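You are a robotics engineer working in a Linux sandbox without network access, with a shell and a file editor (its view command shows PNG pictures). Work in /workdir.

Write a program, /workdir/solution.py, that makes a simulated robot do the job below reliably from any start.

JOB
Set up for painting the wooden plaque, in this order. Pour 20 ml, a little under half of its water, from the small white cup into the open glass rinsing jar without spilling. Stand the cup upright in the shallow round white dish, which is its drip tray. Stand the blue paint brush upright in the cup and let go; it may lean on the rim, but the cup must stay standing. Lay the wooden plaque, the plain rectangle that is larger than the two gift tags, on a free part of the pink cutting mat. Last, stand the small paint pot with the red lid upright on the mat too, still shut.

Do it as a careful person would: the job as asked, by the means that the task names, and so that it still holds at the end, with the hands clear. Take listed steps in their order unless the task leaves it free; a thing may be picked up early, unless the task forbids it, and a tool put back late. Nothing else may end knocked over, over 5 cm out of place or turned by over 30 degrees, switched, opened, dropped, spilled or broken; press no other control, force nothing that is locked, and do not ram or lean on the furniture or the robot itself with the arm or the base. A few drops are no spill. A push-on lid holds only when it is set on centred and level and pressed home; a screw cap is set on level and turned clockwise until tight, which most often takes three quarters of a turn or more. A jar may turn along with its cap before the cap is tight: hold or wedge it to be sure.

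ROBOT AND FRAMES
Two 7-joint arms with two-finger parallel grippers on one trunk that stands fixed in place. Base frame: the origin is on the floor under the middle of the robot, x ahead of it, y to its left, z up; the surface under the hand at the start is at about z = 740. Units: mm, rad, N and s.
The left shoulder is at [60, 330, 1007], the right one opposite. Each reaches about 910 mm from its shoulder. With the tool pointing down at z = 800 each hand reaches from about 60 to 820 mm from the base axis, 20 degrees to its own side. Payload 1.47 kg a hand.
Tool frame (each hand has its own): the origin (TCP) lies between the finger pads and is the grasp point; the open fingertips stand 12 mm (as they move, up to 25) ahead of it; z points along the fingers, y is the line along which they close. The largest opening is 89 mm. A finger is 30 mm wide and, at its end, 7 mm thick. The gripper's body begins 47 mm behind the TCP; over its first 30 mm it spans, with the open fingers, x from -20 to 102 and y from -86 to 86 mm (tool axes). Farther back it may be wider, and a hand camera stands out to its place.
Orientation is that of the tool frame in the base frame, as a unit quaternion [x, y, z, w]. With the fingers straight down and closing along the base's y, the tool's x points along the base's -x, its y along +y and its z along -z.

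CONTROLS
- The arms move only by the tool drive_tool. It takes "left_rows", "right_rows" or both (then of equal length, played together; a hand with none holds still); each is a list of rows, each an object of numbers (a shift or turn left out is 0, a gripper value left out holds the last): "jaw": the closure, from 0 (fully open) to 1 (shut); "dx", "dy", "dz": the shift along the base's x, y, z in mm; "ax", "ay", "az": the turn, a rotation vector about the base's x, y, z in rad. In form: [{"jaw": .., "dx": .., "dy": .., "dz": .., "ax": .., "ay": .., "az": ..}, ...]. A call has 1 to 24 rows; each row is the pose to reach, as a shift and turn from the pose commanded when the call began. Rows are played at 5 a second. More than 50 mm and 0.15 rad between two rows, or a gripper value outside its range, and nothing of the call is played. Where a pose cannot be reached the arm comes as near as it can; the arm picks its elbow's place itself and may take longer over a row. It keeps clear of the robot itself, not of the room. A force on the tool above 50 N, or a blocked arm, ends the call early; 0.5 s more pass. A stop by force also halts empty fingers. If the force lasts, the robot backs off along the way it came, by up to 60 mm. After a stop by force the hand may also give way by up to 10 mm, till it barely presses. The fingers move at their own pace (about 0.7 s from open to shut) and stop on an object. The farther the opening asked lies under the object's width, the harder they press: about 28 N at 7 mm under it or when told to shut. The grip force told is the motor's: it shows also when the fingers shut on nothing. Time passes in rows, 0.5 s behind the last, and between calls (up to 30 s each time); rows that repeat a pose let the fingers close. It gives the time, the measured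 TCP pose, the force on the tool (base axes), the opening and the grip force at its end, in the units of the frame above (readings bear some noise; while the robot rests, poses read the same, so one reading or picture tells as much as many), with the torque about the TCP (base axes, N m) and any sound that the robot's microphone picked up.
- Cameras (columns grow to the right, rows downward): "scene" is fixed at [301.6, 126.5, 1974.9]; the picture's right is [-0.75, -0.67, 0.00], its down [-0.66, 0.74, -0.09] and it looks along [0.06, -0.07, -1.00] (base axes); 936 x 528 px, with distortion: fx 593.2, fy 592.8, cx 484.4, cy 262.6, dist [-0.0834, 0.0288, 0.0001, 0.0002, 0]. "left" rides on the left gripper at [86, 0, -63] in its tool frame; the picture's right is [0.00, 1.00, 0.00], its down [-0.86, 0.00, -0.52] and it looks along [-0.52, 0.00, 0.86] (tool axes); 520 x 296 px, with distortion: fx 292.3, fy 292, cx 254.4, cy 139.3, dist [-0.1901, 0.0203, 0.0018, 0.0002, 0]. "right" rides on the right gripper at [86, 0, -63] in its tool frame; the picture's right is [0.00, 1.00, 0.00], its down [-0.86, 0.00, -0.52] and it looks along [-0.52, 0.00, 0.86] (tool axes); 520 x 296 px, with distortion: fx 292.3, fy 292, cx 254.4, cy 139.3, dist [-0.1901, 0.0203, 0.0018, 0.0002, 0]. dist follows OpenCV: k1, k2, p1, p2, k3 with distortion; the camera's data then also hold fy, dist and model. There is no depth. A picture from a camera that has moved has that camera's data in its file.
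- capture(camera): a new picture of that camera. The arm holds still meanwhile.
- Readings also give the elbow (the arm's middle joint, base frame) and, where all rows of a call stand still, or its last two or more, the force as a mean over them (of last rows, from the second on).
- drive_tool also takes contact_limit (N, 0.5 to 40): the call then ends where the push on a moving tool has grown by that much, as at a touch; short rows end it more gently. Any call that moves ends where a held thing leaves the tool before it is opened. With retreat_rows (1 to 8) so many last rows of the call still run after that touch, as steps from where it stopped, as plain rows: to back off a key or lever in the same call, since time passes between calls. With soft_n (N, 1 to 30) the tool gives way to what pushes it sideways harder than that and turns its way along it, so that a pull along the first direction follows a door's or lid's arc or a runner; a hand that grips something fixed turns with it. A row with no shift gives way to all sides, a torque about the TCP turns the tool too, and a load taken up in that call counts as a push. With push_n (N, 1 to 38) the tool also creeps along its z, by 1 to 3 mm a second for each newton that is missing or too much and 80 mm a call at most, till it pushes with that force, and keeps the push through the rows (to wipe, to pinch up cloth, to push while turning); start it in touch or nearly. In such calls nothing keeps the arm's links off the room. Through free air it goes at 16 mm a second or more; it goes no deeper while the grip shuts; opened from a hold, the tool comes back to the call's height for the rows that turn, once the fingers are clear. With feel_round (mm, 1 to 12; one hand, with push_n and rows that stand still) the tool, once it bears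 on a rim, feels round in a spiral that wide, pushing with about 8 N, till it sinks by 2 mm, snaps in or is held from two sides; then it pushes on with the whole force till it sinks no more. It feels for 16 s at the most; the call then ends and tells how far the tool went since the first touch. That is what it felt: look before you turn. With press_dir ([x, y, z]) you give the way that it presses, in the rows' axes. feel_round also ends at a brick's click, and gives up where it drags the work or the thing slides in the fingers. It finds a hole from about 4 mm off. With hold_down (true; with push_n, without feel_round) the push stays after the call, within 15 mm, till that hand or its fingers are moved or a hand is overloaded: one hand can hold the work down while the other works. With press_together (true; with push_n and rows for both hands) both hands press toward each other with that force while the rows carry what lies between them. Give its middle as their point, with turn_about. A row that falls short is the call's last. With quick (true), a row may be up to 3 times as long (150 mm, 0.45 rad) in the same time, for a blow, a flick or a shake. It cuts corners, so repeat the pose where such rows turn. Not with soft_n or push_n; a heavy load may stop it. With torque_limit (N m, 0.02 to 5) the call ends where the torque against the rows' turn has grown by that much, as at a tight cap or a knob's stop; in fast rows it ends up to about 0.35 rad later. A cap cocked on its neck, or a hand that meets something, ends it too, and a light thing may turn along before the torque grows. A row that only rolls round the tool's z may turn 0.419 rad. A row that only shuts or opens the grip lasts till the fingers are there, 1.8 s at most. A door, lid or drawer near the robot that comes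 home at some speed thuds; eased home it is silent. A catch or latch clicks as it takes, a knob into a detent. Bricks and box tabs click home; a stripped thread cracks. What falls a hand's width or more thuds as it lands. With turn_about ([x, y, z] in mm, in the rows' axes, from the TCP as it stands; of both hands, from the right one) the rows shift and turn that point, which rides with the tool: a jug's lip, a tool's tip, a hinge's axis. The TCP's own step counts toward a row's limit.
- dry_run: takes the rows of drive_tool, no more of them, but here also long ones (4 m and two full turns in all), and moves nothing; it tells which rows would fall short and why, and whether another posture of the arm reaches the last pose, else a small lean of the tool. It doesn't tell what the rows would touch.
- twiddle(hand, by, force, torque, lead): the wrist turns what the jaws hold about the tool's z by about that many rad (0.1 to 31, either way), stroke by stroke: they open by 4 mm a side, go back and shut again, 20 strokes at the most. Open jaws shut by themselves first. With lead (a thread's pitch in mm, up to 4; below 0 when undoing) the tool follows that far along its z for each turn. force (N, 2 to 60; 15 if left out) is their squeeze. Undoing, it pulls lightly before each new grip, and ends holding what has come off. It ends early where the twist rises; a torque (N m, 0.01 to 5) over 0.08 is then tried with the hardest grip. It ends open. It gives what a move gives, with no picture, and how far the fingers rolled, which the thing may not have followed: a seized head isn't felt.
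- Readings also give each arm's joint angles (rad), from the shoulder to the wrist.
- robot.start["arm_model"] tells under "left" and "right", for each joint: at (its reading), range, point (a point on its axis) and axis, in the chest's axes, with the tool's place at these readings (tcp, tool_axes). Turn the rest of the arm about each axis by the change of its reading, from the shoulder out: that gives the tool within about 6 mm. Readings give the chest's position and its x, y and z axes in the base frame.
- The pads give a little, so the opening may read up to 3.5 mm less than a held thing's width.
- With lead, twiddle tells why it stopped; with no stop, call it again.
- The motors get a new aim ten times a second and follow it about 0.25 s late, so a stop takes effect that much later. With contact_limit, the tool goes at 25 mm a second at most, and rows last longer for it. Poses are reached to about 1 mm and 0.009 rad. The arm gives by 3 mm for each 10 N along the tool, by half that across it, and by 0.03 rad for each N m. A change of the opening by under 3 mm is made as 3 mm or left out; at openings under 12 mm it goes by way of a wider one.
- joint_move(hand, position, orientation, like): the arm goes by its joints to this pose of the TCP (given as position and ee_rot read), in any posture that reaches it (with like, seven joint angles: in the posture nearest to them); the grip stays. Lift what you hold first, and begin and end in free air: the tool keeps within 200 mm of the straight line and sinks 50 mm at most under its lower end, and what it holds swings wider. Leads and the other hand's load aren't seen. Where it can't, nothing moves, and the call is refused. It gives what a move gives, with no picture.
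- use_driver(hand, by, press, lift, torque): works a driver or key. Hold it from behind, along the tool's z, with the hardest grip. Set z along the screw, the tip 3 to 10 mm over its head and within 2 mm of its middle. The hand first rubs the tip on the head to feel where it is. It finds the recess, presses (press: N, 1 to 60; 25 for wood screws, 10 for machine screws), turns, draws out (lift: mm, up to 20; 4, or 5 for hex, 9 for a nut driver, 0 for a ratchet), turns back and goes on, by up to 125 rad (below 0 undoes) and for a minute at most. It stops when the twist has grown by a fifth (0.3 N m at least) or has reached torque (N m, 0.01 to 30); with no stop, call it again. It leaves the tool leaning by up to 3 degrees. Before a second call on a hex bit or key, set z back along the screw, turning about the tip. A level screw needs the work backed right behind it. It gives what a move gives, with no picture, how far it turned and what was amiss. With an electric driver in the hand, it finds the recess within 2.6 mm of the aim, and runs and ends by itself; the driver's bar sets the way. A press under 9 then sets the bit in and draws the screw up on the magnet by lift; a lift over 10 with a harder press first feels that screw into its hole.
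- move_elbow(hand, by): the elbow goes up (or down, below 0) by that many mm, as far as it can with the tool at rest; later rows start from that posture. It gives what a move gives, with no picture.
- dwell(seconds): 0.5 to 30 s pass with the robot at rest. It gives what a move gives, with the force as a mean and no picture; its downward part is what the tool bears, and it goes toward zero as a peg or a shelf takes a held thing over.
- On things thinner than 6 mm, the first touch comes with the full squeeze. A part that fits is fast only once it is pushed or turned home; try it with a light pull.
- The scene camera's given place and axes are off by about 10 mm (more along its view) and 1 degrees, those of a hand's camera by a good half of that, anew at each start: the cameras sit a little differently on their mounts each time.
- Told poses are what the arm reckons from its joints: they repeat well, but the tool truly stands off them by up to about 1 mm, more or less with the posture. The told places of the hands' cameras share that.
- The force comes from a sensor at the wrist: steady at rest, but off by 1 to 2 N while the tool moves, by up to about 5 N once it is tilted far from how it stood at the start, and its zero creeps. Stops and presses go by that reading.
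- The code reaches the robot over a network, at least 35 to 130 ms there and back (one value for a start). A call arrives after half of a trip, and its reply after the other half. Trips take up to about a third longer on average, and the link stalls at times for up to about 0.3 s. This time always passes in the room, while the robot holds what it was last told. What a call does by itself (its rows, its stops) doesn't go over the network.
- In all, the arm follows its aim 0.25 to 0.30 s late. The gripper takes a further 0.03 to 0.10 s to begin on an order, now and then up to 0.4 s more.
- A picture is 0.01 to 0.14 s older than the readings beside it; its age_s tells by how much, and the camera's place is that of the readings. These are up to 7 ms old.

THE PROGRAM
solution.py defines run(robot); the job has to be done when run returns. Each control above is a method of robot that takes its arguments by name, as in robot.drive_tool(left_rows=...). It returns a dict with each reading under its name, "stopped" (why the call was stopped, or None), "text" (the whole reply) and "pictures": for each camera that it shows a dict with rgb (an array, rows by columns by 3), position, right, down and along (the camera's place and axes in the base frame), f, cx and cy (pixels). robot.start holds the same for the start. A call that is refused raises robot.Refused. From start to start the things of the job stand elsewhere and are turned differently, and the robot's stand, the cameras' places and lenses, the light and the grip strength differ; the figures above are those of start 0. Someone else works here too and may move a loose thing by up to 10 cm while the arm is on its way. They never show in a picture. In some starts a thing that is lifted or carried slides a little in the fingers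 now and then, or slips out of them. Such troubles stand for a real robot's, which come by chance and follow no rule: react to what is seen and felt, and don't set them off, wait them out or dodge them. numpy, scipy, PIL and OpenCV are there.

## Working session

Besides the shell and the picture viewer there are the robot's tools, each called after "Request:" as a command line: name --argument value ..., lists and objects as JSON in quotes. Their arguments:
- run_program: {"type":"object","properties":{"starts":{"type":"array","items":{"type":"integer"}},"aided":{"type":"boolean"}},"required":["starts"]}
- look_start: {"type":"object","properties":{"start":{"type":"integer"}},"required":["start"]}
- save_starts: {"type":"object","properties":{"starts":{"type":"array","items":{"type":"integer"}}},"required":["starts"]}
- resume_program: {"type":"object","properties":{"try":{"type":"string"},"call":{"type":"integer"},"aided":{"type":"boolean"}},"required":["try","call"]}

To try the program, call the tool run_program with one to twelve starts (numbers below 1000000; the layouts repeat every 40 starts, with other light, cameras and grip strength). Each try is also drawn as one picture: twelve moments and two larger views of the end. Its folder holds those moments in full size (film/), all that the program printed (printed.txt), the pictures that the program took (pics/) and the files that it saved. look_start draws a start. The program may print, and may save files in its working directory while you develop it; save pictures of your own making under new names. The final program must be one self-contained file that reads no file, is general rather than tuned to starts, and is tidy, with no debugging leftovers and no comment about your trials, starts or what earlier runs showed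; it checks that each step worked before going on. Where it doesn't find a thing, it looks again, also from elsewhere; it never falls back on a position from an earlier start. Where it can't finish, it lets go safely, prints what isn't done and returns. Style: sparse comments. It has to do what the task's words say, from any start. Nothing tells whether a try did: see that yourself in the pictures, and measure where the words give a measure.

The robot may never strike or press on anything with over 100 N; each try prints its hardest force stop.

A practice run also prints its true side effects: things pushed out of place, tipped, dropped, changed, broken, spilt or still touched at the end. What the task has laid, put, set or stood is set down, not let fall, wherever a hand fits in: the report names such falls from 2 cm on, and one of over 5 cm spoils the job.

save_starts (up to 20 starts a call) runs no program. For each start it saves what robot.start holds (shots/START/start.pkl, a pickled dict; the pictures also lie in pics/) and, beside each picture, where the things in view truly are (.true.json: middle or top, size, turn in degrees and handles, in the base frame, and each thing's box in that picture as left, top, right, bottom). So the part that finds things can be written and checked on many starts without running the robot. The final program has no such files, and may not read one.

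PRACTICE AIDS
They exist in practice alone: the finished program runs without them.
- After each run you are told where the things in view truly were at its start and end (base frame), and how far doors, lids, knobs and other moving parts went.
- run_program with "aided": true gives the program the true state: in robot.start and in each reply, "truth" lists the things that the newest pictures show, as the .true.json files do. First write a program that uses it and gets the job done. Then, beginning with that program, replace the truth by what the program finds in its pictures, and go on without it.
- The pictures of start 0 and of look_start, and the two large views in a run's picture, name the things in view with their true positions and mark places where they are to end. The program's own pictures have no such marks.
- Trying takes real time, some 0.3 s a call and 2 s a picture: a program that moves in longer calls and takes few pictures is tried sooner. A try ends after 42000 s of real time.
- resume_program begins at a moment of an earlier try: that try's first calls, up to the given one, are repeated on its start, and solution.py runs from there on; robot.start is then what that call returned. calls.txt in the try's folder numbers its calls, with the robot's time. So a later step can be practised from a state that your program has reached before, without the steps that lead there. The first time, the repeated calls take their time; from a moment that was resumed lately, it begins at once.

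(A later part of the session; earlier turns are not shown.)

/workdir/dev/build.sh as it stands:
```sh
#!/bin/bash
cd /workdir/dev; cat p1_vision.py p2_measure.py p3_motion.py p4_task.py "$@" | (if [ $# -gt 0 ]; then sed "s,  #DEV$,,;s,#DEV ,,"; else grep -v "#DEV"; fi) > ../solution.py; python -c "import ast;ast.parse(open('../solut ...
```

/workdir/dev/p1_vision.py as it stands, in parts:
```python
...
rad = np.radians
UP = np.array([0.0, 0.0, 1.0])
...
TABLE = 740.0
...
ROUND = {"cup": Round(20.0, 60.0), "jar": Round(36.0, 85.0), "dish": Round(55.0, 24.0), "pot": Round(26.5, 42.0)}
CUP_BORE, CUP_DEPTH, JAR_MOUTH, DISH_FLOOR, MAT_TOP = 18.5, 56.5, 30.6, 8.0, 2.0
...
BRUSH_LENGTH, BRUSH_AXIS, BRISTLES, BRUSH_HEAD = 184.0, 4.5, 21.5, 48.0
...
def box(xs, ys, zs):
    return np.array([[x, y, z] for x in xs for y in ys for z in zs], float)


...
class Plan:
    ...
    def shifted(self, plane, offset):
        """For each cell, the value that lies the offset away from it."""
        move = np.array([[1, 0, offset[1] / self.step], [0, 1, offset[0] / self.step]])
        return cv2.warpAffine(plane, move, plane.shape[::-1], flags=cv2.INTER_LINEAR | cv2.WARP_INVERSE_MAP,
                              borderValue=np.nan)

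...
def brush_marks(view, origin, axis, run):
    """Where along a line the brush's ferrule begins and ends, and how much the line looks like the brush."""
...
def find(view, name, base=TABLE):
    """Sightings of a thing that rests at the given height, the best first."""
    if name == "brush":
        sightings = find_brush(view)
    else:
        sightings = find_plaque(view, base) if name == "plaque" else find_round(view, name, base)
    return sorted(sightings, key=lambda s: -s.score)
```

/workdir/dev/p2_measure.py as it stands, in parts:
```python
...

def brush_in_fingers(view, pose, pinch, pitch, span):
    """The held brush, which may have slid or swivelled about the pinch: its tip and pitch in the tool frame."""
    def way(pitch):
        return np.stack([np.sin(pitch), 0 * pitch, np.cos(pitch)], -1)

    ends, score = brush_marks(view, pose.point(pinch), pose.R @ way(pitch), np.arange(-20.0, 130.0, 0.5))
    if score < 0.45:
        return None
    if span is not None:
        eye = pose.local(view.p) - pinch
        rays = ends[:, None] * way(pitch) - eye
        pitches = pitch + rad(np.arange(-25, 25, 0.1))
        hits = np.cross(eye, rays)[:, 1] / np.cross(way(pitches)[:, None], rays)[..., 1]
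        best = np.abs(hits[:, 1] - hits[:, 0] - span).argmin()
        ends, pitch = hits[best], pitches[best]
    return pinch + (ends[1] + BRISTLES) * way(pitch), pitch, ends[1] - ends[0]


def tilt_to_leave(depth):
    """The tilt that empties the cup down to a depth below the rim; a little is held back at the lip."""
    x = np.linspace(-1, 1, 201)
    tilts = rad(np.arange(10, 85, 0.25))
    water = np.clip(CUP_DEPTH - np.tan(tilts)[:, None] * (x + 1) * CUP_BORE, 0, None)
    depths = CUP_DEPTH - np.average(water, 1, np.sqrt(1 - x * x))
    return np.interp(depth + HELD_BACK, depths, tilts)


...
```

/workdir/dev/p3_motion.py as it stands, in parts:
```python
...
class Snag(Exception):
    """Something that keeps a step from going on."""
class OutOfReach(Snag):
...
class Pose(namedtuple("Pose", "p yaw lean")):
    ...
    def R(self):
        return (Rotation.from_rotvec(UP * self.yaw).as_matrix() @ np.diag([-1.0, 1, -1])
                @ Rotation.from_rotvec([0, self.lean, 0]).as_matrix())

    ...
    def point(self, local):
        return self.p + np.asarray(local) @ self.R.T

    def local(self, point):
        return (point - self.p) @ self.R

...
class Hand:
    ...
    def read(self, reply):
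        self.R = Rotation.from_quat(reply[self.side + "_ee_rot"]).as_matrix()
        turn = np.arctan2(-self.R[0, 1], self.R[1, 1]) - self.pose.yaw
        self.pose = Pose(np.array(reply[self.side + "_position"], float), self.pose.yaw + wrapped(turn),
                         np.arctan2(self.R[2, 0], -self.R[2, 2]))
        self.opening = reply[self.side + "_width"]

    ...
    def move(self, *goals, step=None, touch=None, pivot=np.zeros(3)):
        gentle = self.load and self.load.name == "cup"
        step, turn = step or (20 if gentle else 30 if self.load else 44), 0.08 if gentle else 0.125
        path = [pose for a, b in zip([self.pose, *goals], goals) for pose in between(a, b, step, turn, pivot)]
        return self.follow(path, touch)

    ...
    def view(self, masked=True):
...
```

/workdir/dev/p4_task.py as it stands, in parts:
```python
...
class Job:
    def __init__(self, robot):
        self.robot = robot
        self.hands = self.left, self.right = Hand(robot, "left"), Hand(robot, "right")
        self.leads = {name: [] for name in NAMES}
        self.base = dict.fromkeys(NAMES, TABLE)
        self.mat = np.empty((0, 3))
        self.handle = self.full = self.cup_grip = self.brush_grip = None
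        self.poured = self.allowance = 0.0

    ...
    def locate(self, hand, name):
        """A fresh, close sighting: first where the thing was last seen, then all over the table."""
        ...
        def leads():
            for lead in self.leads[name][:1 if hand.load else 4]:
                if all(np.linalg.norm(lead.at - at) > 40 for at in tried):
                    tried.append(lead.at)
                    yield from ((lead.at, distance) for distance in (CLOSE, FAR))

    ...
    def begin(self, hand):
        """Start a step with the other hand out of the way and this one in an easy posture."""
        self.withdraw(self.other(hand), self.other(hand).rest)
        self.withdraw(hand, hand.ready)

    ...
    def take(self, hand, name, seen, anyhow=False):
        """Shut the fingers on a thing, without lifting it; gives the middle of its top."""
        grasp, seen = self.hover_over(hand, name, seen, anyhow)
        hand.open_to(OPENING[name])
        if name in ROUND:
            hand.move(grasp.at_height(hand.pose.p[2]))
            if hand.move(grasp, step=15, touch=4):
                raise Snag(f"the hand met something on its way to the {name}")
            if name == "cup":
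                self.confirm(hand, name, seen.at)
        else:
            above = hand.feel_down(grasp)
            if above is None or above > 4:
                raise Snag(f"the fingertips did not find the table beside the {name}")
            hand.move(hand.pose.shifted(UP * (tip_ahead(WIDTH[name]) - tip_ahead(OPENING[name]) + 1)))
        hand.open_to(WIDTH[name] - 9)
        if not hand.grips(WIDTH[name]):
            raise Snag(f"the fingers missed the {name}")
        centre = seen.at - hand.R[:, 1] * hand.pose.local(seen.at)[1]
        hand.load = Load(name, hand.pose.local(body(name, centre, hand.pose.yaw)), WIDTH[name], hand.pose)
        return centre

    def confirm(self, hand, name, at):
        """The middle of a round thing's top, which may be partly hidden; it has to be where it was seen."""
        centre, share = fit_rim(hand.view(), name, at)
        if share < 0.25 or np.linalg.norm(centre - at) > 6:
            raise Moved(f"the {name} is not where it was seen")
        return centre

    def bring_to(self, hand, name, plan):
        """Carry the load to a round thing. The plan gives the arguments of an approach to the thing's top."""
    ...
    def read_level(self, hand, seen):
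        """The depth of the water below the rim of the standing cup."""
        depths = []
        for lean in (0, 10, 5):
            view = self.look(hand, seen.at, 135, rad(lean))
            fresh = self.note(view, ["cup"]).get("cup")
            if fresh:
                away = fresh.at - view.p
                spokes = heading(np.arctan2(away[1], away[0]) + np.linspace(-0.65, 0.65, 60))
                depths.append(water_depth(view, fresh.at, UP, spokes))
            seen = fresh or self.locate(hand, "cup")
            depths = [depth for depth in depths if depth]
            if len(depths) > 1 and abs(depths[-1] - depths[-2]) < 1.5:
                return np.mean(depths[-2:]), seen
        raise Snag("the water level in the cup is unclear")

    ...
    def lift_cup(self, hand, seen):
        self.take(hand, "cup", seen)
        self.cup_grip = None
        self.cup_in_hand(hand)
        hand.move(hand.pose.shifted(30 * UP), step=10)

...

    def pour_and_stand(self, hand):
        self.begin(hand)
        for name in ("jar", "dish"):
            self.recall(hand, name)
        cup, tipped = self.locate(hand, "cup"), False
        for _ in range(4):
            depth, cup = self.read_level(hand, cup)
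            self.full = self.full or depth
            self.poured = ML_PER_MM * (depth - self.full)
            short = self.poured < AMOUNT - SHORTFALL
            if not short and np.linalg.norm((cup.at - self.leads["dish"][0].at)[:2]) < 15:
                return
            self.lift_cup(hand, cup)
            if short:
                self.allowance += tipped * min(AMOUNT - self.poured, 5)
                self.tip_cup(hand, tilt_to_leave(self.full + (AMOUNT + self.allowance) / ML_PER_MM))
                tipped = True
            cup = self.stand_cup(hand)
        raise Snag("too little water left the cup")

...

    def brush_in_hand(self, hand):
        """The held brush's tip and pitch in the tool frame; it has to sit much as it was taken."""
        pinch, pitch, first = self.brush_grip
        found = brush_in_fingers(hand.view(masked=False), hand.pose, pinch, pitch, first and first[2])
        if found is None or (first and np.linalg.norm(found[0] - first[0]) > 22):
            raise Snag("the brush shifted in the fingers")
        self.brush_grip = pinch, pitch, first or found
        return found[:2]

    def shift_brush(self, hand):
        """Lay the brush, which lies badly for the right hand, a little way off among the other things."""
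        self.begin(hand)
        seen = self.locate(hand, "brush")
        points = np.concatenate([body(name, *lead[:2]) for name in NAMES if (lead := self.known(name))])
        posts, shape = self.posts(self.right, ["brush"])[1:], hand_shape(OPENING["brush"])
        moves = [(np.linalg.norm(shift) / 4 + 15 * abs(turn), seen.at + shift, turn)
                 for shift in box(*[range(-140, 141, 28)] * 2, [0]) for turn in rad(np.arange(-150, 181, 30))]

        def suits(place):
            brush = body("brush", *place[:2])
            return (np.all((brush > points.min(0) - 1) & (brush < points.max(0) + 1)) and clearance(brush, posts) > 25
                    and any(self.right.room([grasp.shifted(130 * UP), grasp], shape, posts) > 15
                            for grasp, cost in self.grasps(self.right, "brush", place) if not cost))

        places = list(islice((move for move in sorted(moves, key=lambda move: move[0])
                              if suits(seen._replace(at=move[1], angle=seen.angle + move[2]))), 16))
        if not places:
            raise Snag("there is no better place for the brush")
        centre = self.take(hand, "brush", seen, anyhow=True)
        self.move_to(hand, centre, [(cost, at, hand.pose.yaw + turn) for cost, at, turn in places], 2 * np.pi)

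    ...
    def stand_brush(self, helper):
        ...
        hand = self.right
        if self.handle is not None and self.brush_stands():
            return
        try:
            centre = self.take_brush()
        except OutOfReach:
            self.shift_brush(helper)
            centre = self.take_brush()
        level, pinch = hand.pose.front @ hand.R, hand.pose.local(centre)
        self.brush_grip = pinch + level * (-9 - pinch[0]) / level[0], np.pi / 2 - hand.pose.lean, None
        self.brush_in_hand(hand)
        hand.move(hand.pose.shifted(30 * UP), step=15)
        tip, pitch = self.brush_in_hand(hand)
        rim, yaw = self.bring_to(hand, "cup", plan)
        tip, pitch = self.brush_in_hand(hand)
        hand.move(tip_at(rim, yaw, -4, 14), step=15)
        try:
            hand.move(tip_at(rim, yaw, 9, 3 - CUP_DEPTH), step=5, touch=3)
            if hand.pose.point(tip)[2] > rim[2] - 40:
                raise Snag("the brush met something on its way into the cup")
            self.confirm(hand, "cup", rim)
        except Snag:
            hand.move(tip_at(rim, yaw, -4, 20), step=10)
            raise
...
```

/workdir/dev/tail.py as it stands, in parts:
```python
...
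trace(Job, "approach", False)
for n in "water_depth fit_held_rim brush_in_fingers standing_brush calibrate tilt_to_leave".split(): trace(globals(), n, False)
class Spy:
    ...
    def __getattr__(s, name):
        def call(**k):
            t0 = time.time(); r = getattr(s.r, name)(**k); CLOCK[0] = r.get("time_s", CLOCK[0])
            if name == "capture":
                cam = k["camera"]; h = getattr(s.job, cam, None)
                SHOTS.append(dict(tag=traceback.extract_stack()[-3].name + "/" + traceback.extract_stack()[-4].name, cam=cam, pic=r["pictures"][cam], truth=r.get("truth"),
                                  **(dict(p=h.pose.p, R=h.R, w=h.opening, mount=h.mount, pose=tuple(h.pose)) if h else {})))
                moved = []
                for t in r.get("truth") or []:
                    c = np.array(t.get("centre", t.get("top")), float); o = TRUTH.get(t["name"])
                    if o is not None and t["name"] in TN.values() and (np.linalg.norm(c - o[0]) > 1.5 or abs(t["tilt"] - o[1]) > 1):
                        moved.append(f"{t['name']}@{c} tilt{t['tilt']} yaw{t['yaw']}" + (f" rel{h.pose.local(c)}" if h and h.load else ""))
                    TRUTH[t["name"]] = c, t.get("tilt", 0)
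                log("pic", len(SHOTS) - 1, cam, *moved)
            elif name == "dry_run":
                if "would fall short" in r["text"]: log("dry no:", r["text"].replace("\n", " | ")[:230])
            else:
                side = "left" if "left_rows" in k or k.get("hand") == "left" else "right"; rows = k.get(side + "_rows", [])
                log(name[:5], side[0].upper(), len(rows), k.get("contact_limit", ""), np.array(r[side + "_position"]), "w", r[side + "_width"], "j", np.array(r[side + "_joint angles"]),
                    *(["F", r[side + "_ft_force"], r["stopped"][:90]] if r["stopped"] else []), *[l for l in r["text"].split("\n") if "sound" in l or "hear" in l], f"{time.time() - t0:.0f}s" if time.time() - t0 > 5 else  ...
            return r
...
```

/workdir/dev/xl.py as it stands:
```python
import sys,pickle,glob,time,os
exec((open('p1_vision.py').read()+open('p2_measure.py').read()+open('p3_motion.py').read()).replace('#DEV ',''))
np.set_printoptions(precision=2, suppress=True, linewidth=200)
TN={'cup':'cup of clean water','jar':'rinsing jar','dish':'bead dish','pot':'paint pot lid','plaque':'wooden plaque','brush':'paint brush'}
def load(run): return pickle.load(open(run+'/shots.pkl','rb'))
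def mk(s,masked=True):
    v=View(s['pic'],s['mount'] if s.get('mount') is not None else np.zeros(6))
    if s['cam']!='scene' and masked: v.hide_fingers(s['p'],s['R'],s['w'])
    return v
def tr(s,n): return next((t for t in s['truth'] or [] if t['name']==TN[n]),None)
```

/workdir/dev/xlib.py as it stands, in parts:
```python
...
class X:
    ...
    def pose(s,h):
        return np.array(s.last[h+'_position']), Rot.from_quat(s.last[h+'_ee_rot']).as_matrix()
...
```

View /workdir/runs/020_start12/film.png

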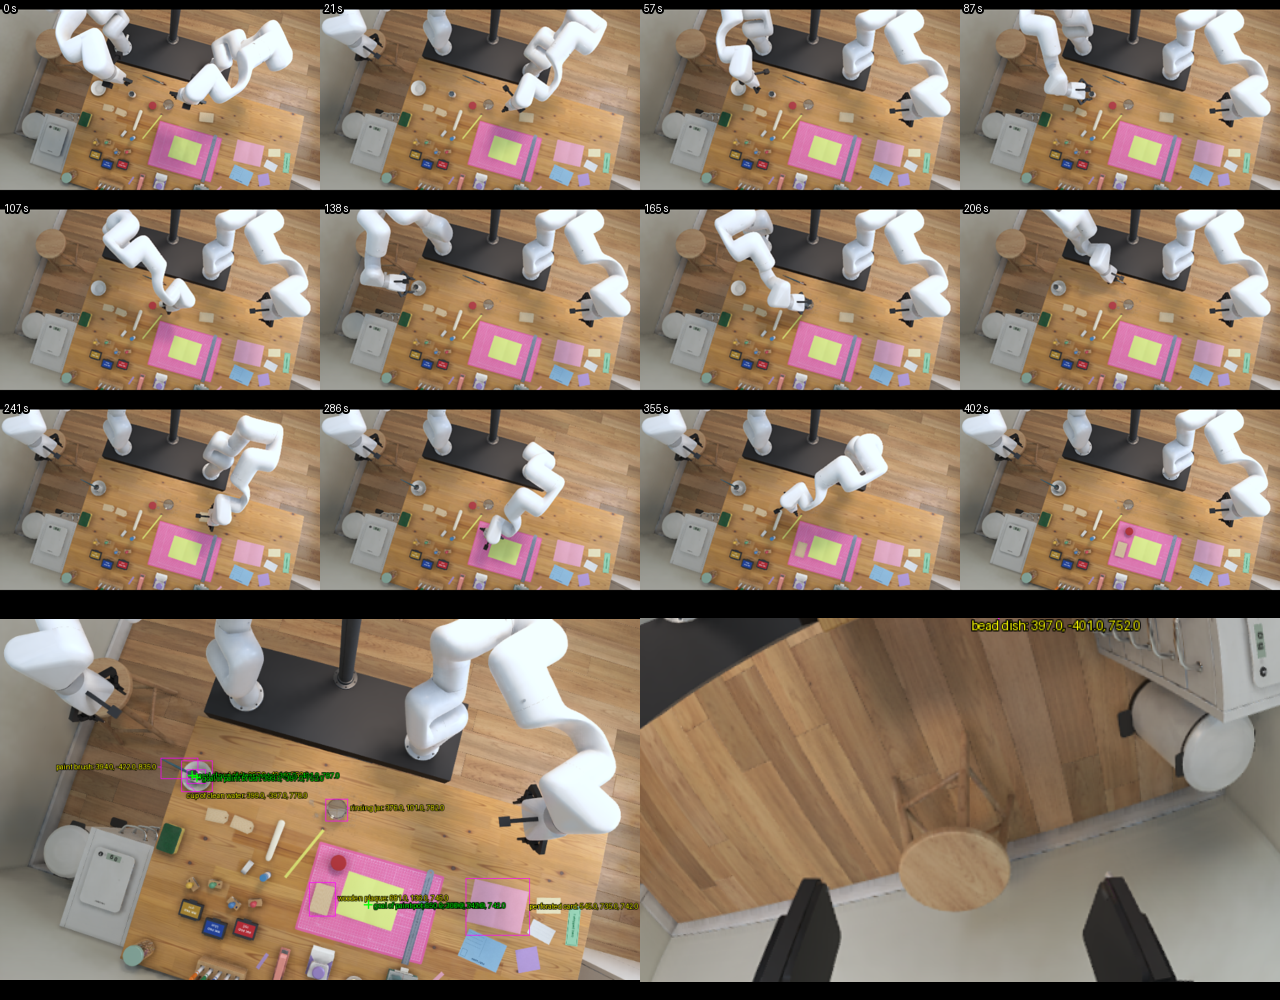

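```bash
cd /workdir/runs; grep "water_depth\|tilt_to\|cup_in_hand\|cup of clean water@" 020_start12/log.txt | cut -c1-130 | head -40; sed -n "316,337p" 020_start12/log.txt | cut -c1-200 | grep -v "dry no\|note(" | sed 's/ j \[[^]]*\]//';  sed -n "286,296p" 020_start12/log.txt | cut -c1-200 | grep -v "dry no\|note(" | sed 's/ j \[[^]]*\]//'
```

```text
  80.3   water_depth = 15.99
  81.8   water_depth = 15.98
  92.8  cup_in_hand( R) = [ 17.2   0.5 -14.1]
  94.3  tilt_to_leave = 1.13
  94.3    pic 18 right cup of clean water@[ 375. -156.  801.] tilt0 yaw35.0 rel[-2.8 -0.1  8.7]
  94.3   cup_in_hand( R) = [ 17.3   0.5 -14.1]
  98.0    pic 19 right cup of clean water@[391.  43. 869.] tilt1 yaw30.0 rel[-2.8 -0.2  9.7]
  98.0   cup_in_hand( R) = [ 16.7   0.4 -14.6]
 101.9    pic 21 right cup of clean water@[382.  78. 866.] tilt30 yaw29.0 rel[-3.2  0.1  9. ]
 110.1    pic 22 right cup of clean water@[379.  91. 860.] tilt0 yaw31.0 rel[-3.5  0.4  9.3]
 110.1   cup_in_hand( R) = [ 16.5   0.4 -14.1]
 117.4    pic 23 right cup of clean water@[ 397. -401.  827.] tilt1 yaw30.0 rel[-3.6  0.3  9.3]
 117.4   cup_in_hand( R) = [ 16.9   0.5 -13.9]
 122.4    pic 25 right cup of clean water@[ 398. -402.  778.] tilt0 yaw31.0 rel[-2.9  0.1  9.2]
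 131.4   water_depth = 31.84
 133.0   water_depth = 31.74
 144.0  cup_in_hand( R) = [ 17.5   0.5 -14.5]
 145.6  tilt_to_leave = 1.17
 145.6    pic 32 right cup of clean water@[ 397. -402.  808.] tilt0 yaw31.0 rel[-2.4 -0.2  8.9]
 145.6   cup_in_hand( R) = [ 17.9   0.5 -14.6]
 152.7    pic 33 right cup of clean water@[391.  42. 869.] tilt0 yaw31.0 rel[-2.6 -0.1  9.2]
 152.7   cup_in_hand( R) = [ 17.8   0.6 -14.4]
 156.5    pic 35 right cup of clean water@[383.  78. 867.] tilt30 yaw29.0 rel[-2.5  0.3  9. ]
 164.7    pic 36 right cup of clean water@[378.  91. 860.] tilt1 yaw31.0 rel[-2.3 -0.6  9.1]
 164.7   cup_in_hand( R) = [ 17.7   0.2 -14.4]
 172.0    pic 37 right cup of clean water@[ 397. -401.  827.] tilt0 yaw31.0 rel[-2.4 -0.4  9. ]
 172.0   cup_in_hand( R) = [ 18.3   0.8 -14.4]
 177.0    pic 39 right cup of clean water@[ 397. -402.  778.] tilt0 yaw31.0 rel[-2.3 -0.1  8.9]
 185.6   water_depth = 36.09
 187.1   water_depth = 35.88
 215.6   pic 49 right cup of clean water@[ 399. -397.  778.] tilt0 yaw29.0 rel[52.8 -0.1 50.1] paint brush@[ 393. -419.  841.] til
 273.2  > locate( L plaque)
 274.9    drive L 4  [557.7 149.4 883.1] w 88.8 
 274.9   approach = [<[557 148 883] y150 l20>]
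 274.9   pic 58 left
 274.9  < locate = S([551.5 172.8 746. ] a172 s1.00)
 274.9  > take( L plaque S([551.5 172.8 746. ] a172 s1.00))
 278.0    drive L 6  [551.3 172.1 844.6] w 88.8 
 278.0   approach = [<[552 173 845] y172 l0> <[552 173 755] y172 l0>]
 278.0   pic 59 left
 279.3   drive L 1  [551.2 172.  844.6] w 82.1 
 280.2   drive L 1  [551.2 172.  844.6] w 82.1 
 284.0   drive L 9 4 [551.4 172.9 762. ] w 82.1 
 285.6   drive L 6 3 [551.9 172.6 758.1] w 82.1 F [0.0, -0.1, 1.0] stopped in row 5 (left hand): the force on the tool changed by as much as was asked; the c 
 286.4   drive L 1  [551.1 173.  764.1] w 82.1 
 287.4   drive L 1  [550.3 172.6 764. ] w 65.1 
 287.4  < take = [551.2 172.5 746. ]
 288.6  drive L 3  [551.3 172.7 794.6] w 65.1 
 289.4   drive L 5  [556.4 170.3 794. ] w 55.9 F [-0.1, 0.1, 0.3] stopped in row 1 (left hand): the held thing left the tool; the commanded pose is now the  
 289.4  !! approach Slipped('the plaque slipped out of the fingers')
 289.4 !! put_on_mat( L plaque) Slipped('the plaque slipped out of the fingers')
 242.4   drive L 1  [385.1 379.5 844.5] w 82.1 
 243.2   drive L 1  [384.8 380.9 844.6] w 82.1 
 247.1   drive L 9 4 [385.2 380.5 762.3] w 82.1 
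 248.8   drive L 6 3 [385.4 380.  755.4] w 82.1 F [-0.3, 0.1, 0.8] stopped in row 5 (left hand): the force on the tool changed by as much as was asked; the c 
 249.6   drive L 1  [384.4 380.8 761.3] w 82.1 
 250.6   drive L 1  [384.4 380.8 761.4] w 64.8 
 250.6  < take = [384.5 380.3 746. ]
 251.8  drive L 3  [383.9 380.4 791.2] w 64.8 
 255.4   drive L 13  [569.4 140.9 792.6] w 55.9 F [0.5, 0.3, 0.2] stopped in row 13 (left hand): the held thing left the tool; the commanded pose is now the 5s
 255.4  !! approach Slipped('the plaque slipped out of the fingers')
 255.4 !! put_on_mat( L plaque) Slipped('the plaque slipped out of the fingers')
```

```bash
cd /workdir/dev; python - <<'E'
def edit(f,*pairs):
    s=open(f).read()
    for a,b in pairs:
        assert s.count(a)==1,(a,s.count(a))
        s=s.replace(a,b)
    open(f,'w').write(s)
s=open('p2_measure.py').read()
i,j=s.index("def brush_in_fingers"),s.index("def tilt_to_leave")
open('p2_measure.py','w').write(s[:i]+s[j:])
s=open('p4_task.py').read()
i,j=s.index("    def brush_in_hand"),s.index("    def shift_brush")
new='''    def brush_in_hand(self, hand, pinch, axis):
        """The held brush's tip in the tool frame; it may have slid along its axis, but not swivelled."""
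        ends, score = brush_marks(hand.view(masked=False), hand.pose.point(pinch), hand.R @ axis,
                                  np.arange(-20.0, 130.0, 0.5))
        length = ends.mean() + (BRUSH_HEAD + BRISTLES) / 2
        if score < 0.45 or length < 75 or abs(ends[1] - ends[0] - (BRUSH_HEAD - BRISTLES)) > 3:
            raise Snag("the brush shifted in the fingers")
        return pinch + length * axis

'''
open('p4_task.py','w').write(s[:i]+new+s[j:])
edit('p4_task.py',
('''        level, pinch = hand.pose.front @ hand.R, hand.pose.local(centre)
        self.brush_grip = pinch + level * (-9 - pinch[0]) / level[0], np.pi / 2 - hand.pose.lean, None
        self.brush_in_hand(hand)
        hand.move(hand.pose.shifted(30 * UP), step=15)
        tip, pitch = self.brush_in_hand(hand)
        rim, yaw = self.bring_to(hand, "cup", plan)
        tip, pitch = self.brush_in_hand(hand)
''','''        axis, middle, pitch = hand.pose.front @ hand.R, hand.pose.local(centre), np.pi / 2 - hand.pose.lean
        pinch = middle + axis * (-9 - middle[0]) / axis[0]
        hand.move(hand.pose.shifted(30 * UP), step=15)
        tip = self.brush_in_hand(hand, pinch, axis)
        rim, yaw = self.bring_to(hand, "cup", plan)
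        tip = self.brush_in_hand(hand, pinch, axis)
'''),
("self.cup_grip = self.brush_grip = None","self.cup_grip = None"),
("above is None or above > 4:","above is None or above > 5:"),
('''        cup, tipped = self.locate(hand, "cup"), False
''','''        cup, tipped = self.locate(hand, "cup"), False
        base = TABLE + DISH_FLOOR * (self.off_dish(cup) < ROUND["dish"].radius)
        if base != self.base["cup"]:
            self.base["cup"] = base
            cup = self.locate(hand, "cup")
'''),
('''np.linalg.norm((cup.at - self.leads["dish"][0].at)[:2]) < 15''','self.off_dish(cup) < 15'),
('''    def pour_and_stand(self, hand):''','''    def off_dish(self, cup):
        return np.linalg.norm((cup.at - self.leads["dish"][0].at)[:2])

    def pour_and_stand(self, hand):'''))
edit('tail.py',(" brush_in_fingers standing"," brush_marks standing"),
('''"w", r[side + "_width"], "j"''','''"w", r[side + "_width"], "l%.2f" % np.degrees((lambda R: np.arctan2(R[2, 0], -R[2, 2]))(Rotation.from_quat(r[side + "_ee_rot"]).as_matrix())), "j"'''))
s=open('tail.py').read().replace(" brush_marks standing"," standing"); open('tail.py','w').write(s)
E
cat > b2.py <<'E'
exec(open('xl.py').read())
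for run in sorted(glob.glob('../runs/020*')):
    S=load(run); out=[]
    for i,s in enumerate(S):
        t=tr(s,'cup')
        if s['tag'].startswith('look/') and t and s.get('mount') is not None and s['cam']=='right' and i>11 and not (tr(s,'brush') and tr(s,'brush')['centre'][2]>800):
            v=mk(s); c=np.array(t['centre']); 
            if not 180<np.linalg.norm(v.p-c)<290: continue
            base=c[2]-30
            r=[]
            for b in (740,748):
                f=find(v,'cup',b); r.append(f"{f[0].score:.2f}/{np.linalg.norm((f[0].at-c)[:2]):.1f}" if f else '-')
            out.append(f"[{base:.0f}: {r[0]} {r[1]}]")
    print(run[-10:],*out)
E
python b2.py; ./build.sh tail.py
```

```text
20_start11 [740: 1.00/0.9 0.94/2.5] [748: 1.00/2.1 1.00/0.5]
20_start12 [740: 1.00/0.1 1.00/1.9] [748: 1.00/1.8 1.00/0.1] [748: 1.00/1.9 1.00/0.1]
20_start13 [740: 1.00/1.0 0.96/2.6] [748: 1.00/0.5 1.00/1.5]
20_start14 [740: 1.00/0.8 0.97/2.4] [748: 1.00/1.9 1.00/1.3]
20_start15 [740: 1.00/0.7 0.95/1.5] [740: 0.99/1.1 1.00/2.1] [748: 0.97/0.6 0.99/1.2]
020_start7 [740: 1.00/0.7 1.00/2.3] [748: 1.00/1.9 1.00/0.5]
020_start9 [740: 1.00/1.4 1.00/3.0] [748: 0.98/1.5 1.00/1.5]
```

```bash
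cd /workdir/dev; cat nocup.py; cat > forceshift.py <<'E'


def _skip(self, hand, *a): pass
Job.pour_and_stand = Job.put_on_mat = Job.review = _skip
_take_brush, _shift, _state = Job.take_brush, Job.shift_brush, {"shifted": False}
def _forced(self):
    if not _state["shifted"]:
        self.begin(self.right)
        raise OutOfReach("forced")
    return _take_brush(self)
def _forced_shift(self, hand):
    if hand is self.right and self.locate(hand, "brush").at[1] > 100:
        raise OutOfReach("forced to the left hand")
    _shift(self, hand); _state["shifted"] = True
Job.take_brush, Job.shift_brush = _forced, _forced_shift
E
./build.sh forceshift.py tail.py
```

```text
Job.pour_and_stand = lambda self, hand: None
```

Request:
run_program --starts '[13,12,47]' --aided true

```text
start 13: the program ran to its end; ended at 168 s after 111 calls; force stops 0; side effects: none; picture: runs/021_start13/film.png
truly, at the start (base frame, mm): cup of clean water middle [258.0, -131.0, 770.0], turned 59.0 degrees; rinsing jar middle [318.0, 5.0, 782.0], turned 60.0 degrees; bead dish middle [340.0, -352.0, 752.0], turned -7.0 degrees; paint brush middle [282.0, 214.0, 745.0], turned 2.0 degrees; water cup top [258.0, -131.0, 744.0], turned 59.0 degrees; wooden plaque middle [370.0, 331.0, 743.0], turned -136.0 degrees; pink cutting mat top [650.0, 350.0, 742.0], turned -90.0 degrees; paint pot middle [410.0, 50.0, 760.0], turned -90.0 degrees; paint pot lid middle [410.0, 50.0, 776.0], turned -90.0 degrees; wooden gift tag middle [515.0, -150.0, 741.0], turned -96.0 degrees; paper folding stick middle [535.0, -25.0, 743.0], turned -4.0 degrees; glue stick cap middle [655.0, -15.0, 816.0], turned -90.0 degrees; paper strip middle [550.0, 86.0, 740.0], its own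 corners [[452.0, 122.0, 740.0], [645.0, 40.0, 740.0], [649.0, 49.0, 740.0], [456.0, 131.0, 740.0]], 100% lying open; wooden gift tag middle [510.0, -245.0, 741.0], turned -85.0 degrees
truly, at the end (base frame, mm): cup of clean water middle [258.0, -131.0, 770.0], turned 59.0 degrees; rinsing jar middle [318.0, 5.0, 782.0], turned 60.0 degrees; bead dish middle [340.0, -352.0, 752.0], turned -7.0 degrees; paint brush middle [233.0, -132.0, 828.0], turned 1.0 degrees; water cup top [258.0, -131.0, 744.0], turned 59.0 degrees; wooden plaque middle [370.0, 331.0, 743.0], turned -136.0 degrees; pink cutting mat top [650.0, 350.0, 742.0], turned -90.0 degrees; paint pot middle [410.0, 50.0, 760.0], turned -90.0 degrees
Setback: forced to the left hand
Done; about 0.0 ml poured.

start 12: the program ran to its end; ended at 179 s after 128 calls; force stops 0; side effects: none; picture: runs/021_start12/film.png
truly, at the start (base frame, mm): cup of clean water middle [375.0, -156.0, 770.0], turned 35.0 degrees; rinsing jar middle [376.0, 101.0, 782.0], turned 26.0 degrees; bead dish middle [397.0, -401.0, 752.0], turned 89.0 degrees; paint brush middle [232.0, -41.0, 745.0], turned 83.0 degrees; water cup top [375.0, -156.0, 744.0], turned 35.0 degrees; wooden plaque middle [385.0, 380.0, 743.0], turned 100.0 degrees; pink cutting mat top [650.0, 300.0, 742.0], turned -90.0 degrees; paint pot middle [410.0, 0.0, 760.0], turned -90.0 degrees; paint pot lid middle [410.0, 0.0, 776.0], turned -90.0 degrees; paper strip middle [550.0, 36.0, 740.0], its own corners [[452.0, 72.0, 740.0], [645.0, -10.0, 740.0], [649.0, -1.0, 740.0], [456.0, 81.0, 740.0]], 100% lying open; wooden gift tag middle [515.0, -200.0, 741.0], turned -96.0 degrees
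truly, at the end (base frame, mm): cup of clean water middle [375.0, -156.0, 770.0], turned 35.0 degrees; rinsing jar middle [376.0, 101.0, 782.0], turned 26.0 degrees; bead dish middle [397.0, -401.0, 752.0], turned 89.0 degrees; paint brush middle [375.0, -181.0, 828.0], turned 90.0 degrees; water cup top [375.0, -156.0, 744.0], turned 35.0 degrees; wooden plaque middle [385.0, 380.0, 743.0], turned 100.0 degrees; pink cutting mat top [650.0, 300.0, 742.0], turned -90.0 degrees; perforated card middle [545.0, 735.0, 742.0], its own corners [[467.0, 832.0, 740.0], [474.0, 632.0, 740.0], [624.0, 638.0, 740.0], [617.0, 837.0, 740.0]], 100% lying open
Setback: the brush slipped out of the fingers
Done; about 0.0 ml poured.

start 47: the program ran to its end; ended at 169 s after 111 calls; force stops 0; side effects: none; picture: runs/021_start47/film.png
truly, at the start (base frame, mm): cup of clean water middle [443.0, -328.0, 770.0], turned 48.0 degrees; rinsing jar middle [291.0, -105.0, 782.0], turned -13.0 degrees; bead dish middle [479.0, -164.0, 752.0], turned 2.0 degrees; paint brush middle [359.0, 190.0, 745.0], turned 43.0 degrees; water cup top [443.0, -328.0, 744.0], turned 48.0 degrees; wooden plaque middle [425.0, 391.0, 743.0], turned -24.0 degrees; pink cutting mat top [700.0, 300.0, 742.0], turned -90.0 degrees; paint pot middle [460.0, 0.0, 760.0], turned -90.0 degrees; paint pot lid middle [460.0, 0.0, 776.0], turned -90.0 degrees; wooden gift tag middle [565.0, -200.0, 741.0], turned -96.0 degrees; paper folding stick middle [585.0, -75.0, 743.0], turned -4.0 degrees; wooden gift tag middle [560.0, -295.0, 741.0], turned -85.0 degrees; glue stick cap middle [705.0, -65.0, 816.0], turned -90.0 degrees; paper strip middle [600.0, 36.0, 740.0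], its own corners [[502.0, 72.0, 740.0], [695.0, -10.0, 740.0], [699.0, -1.0, 740.0], [506.0, 81.0, 740.0]], 100% lying open; glue stick middle [705.0, -65.0, 778.0], turned -90.0 degrees; eraser middle [700.0, -140.0, 745.0], turned -22.0 degrees
truly, at the end (base frame, mm): cup of clean water middle [443.0, -328.0, 770.0], turned 49.0 degrees; rinsing jar middle [291.0, -105.0, 782.0], turned -13.0 degrees; bead dish middle [479.0, -164.0, 752.0], turned 2.0 degrees; paint brush middle [427.0, -347.0, 828.0], turned 48.0 degrees; water cup top [443.0, -328.0, 744.0], turned 49.0 degrees; wooden plaque middle [425.0, 391.0, 743.0], turned -24.0 degrees; pink cutting mat top [700.0, 300.0, 742.0], turned -90.0 degrees; paint pot middle [460.0, 0.0, 760.0], turned -90.0 degrees
Setback: forced to the left hand
Done; about 0.0 ml poured.
```

```bash
cd /workdir/runs; for s in 13 12 47; do echo == $s; grep "shift_brush\|paint brush@\|take(\|< take\|lower\|brush_in_hand\|confirm\|!!" 021_start$s/log.txt | cut -c1-140; done
```

```text
== 13
  74.0  > shift_brush( R)
  77.8  !! shift_brush( R) OutOfReach('forced to the left hand')
  77.8 !! stand_brush( R) OutOfReach('forced to the left hand')
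  87.2  > shift_brush( L)
  93.7   > take( L brush S([281.9 213.7 744.5] a2 s1.00){anyhow:True})
 107.0   < take = [285.  214.8 744.5]
 109.5   > lower( L <[309 186 766] y2 l0> 25)
 127.5   pic 15 right paint brush@[307. 185. 745.] tilt9 yaw2.0
 127.5  > take( R brush S([307.7 184.4 744.5] a2 s1.00))
 141.8  < take = [305.8 183.1 744.5]
 143.0   pic 17 right paint brush@[307. 184. 776.] tilt11 yaw3.0 rel[-7.2 -1.  23.2]
 143.0  brush_in_hand( R [-9.  -0.  23.7] [0.9 0.  0.5]) = [71.4 -0.  69.9]
 147.6   pic 18 right paint brush@[ 250. -170.  901.] tilt72 yaw1.0 rel[-7.5  0.  24.6]
 147.6  confirm( R cup [ 258.1 -130.2  800. ]) = [ 257.5 -131.6  800. ]
 147.6  brush_in_hand( R [-9.  -0.  23.7] [0.9 0.  0.5]) = [71.5 -0.  70. ]
 152.8   pic 20 right paint brush@[ 238. -132.  833.] tilt72 yaw0.0 rel[-7.8  0.2 25. ]
 152.8  confirm( R cup [ 257.5 -131.6  800. ]) = [ 256.9 -132.2  800. ]
 159.7   pic 21 right paint brush@[ 233. -132.  828.] tilt65 yaw1.0
== 12
  74.6  > shift_brush( R)
  84.6   > take( R brush S([233.1 -40.7 744.5] a83 s0.99){anyhow:True})
  96.5   < take = [232.6 -41.9 744.5]
  98.7   > lower( R <[233 -41 766] y-97 l0> 25)
 113.0   pic 15 right paint brush@[232. -40. 745.] tilt9 yaw83.0
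 113.0  > take( R brush S([233.1 -39.8 744.5] a83 s0.99))
 124.7  < take = [234.1 -39.9 744.5]
 125.9   pic 17 right paint brush@[233. -41. 775.] tilt8 yaw84.0 rel[-9.8 -0.3 22.9]
 125.9  brush_in_hand( R [-9.  -0.  23.2] [ 0.9 -0.   0.3]) = [75.9 -0.  54.1]
 127.7  !! approach Slipped('the brush slipped out of the fingers')
 127.7 !! stand_brush( R) Slipped('the brush slipped out of the fingers')
 141.3   pic 18 right paint brush@[230. -56. 745.] tilt24 yaw82.0
 141.3  > take( R brush S([231.  -56.3 744.5] a82 s1.00))
 152.7  < take = [231.  -56.4 744.5]
 154.0   pic 20 right paint brush@[231. -56. 775.] tilt24 yaw82.0 rel[-8.8 -0.3 23.2]
 154.0  brush_in_hand( R [-9.   0.  23.8] [ 0.9 -0.   0.3]) = [77.   0.  55.2]
 158.6   pic 21 right paint brush@[ 414. -163.  901.] tilt73 yaw91.0 rel[-7.7 -0.3 23. ]
 158.6  confirm( R cup [ 375.3 -155.9  800. ]) = [ 376.1 -155.4  800. ]
 158.6  brush_in_hand( R [-9.   0.  23.8] [ 0.9 -0.   0.3]) = [77.1  0.  55.2]
 164.4   pic 23 right paint brush@[ 376. -174.  834.] tilt73 yaw92.0 rel[-8.9 -0.3 23.1]
 164.4  confirm( R cup [ 376.1 -155.4  800. ]) = [ 375.9 -154.5  800. ]
 171.9   pic 24 right paint brush@[ 375. -181.  828.] tilt67 yaw90.0
== 47
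  74.6  > shift_brush( R)
  78.5  !! shift_brush( R) OutOfReach('forced to the left hand')
  78.5 !! stand_brush( R) OutOfReach('forced to the left hand')
  88.4  > shift_brush( L)
  95.3   > take( L brush S([360.  191.4 744.5] a42 s1.00){anyhow:True})
 107.7   < take = [361.9 193.4 744.5]
 109.9   > lower( L <[360 191 766] y42 l0> 25)
 128.3   pic 15 right paint brush@[358. 187. 745.] tilt9 yaw43.0
 128.3  > take( R brush S([357.1 187.8 744.5] a43 s1.00))
 142.0  < take = [356.9 187.7 744.5]
 143.2   pic 17 right paint brush@[358. 187. 776.] tilt9 yaw43.0 rel[-8.1  0.9 24. ]
 143.2  brush_in_hand( R [-9.   0.  25.6] [ 0.9 -0.   0.5]) = [71.1  0.  71.9]
 148.8   pic 18 right paint brush@[ 467. -360.  902.] tilt72 yaw45.0 rel[-7.7  0.6 25.4]
 148.8  confirm( R cup [ 442.6 -326.4  800. ]) = [ 443.2 -328.2  800. ]
 148.8  brush_in_hand( R [-9.   0.  25.6] [ 0.9 -0.   0.5]) = [70.9  0.  71.8]
 153.9   pic 20 right paint brush@[ 431. -341.  835.] tilt72 yaw45.0 rel[-8.2 -0.1 24.5]
 153.9  confirm( R cup [ 443.2 -328.2  800. ]) = [ 442.6 -328.6  800. ]
 160.7   pic 21 right paint brush@[ 427. -347.  828.] tilt65 yaw48.0
```

```bash
cd /workdir/dev; cat > ed.py <<'E'
def edit(f,*pairs):
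    s=open(f).read()
    for a,b in pairs:
        assert s.count(a)==1,(a,s.count(a))
        s=s.replace(a,b)
    open(f,'w').write(s)
E
python - <<'E'
from ed import edit
edit('p4_task.py',
('''            if hand.move(grasp, step=15, touch=4):
                raise Snag(f"the hand met something on its way to the {name}")
            if name == "cup":
                self.confirm(hand, name, seen.at)
''','''            for above in (45, 0):
                if hand.move(grasp.shifted(above * UP), step=15, touch=4):
                    raise Snag(f"the hand met something on its way to the {name}")
                if name == "cup":
                    self.confirm(hand, name, seen.at)
'''),
('''                 for shift in box(*[range(-140, 141, 28)] * 2, [0]) for turn in rad(np.arange(-150, 181, 30))]
''','''                 for shift in box(*[range(-140, 141, 28)] * 2, [0]) for turn in rad(np.arange(-150, 181, 30))
                 if turn or np.linalg.norm(shift) > 50]
'''))
E
./build.sh tail.py
```

```text
(no output)
```

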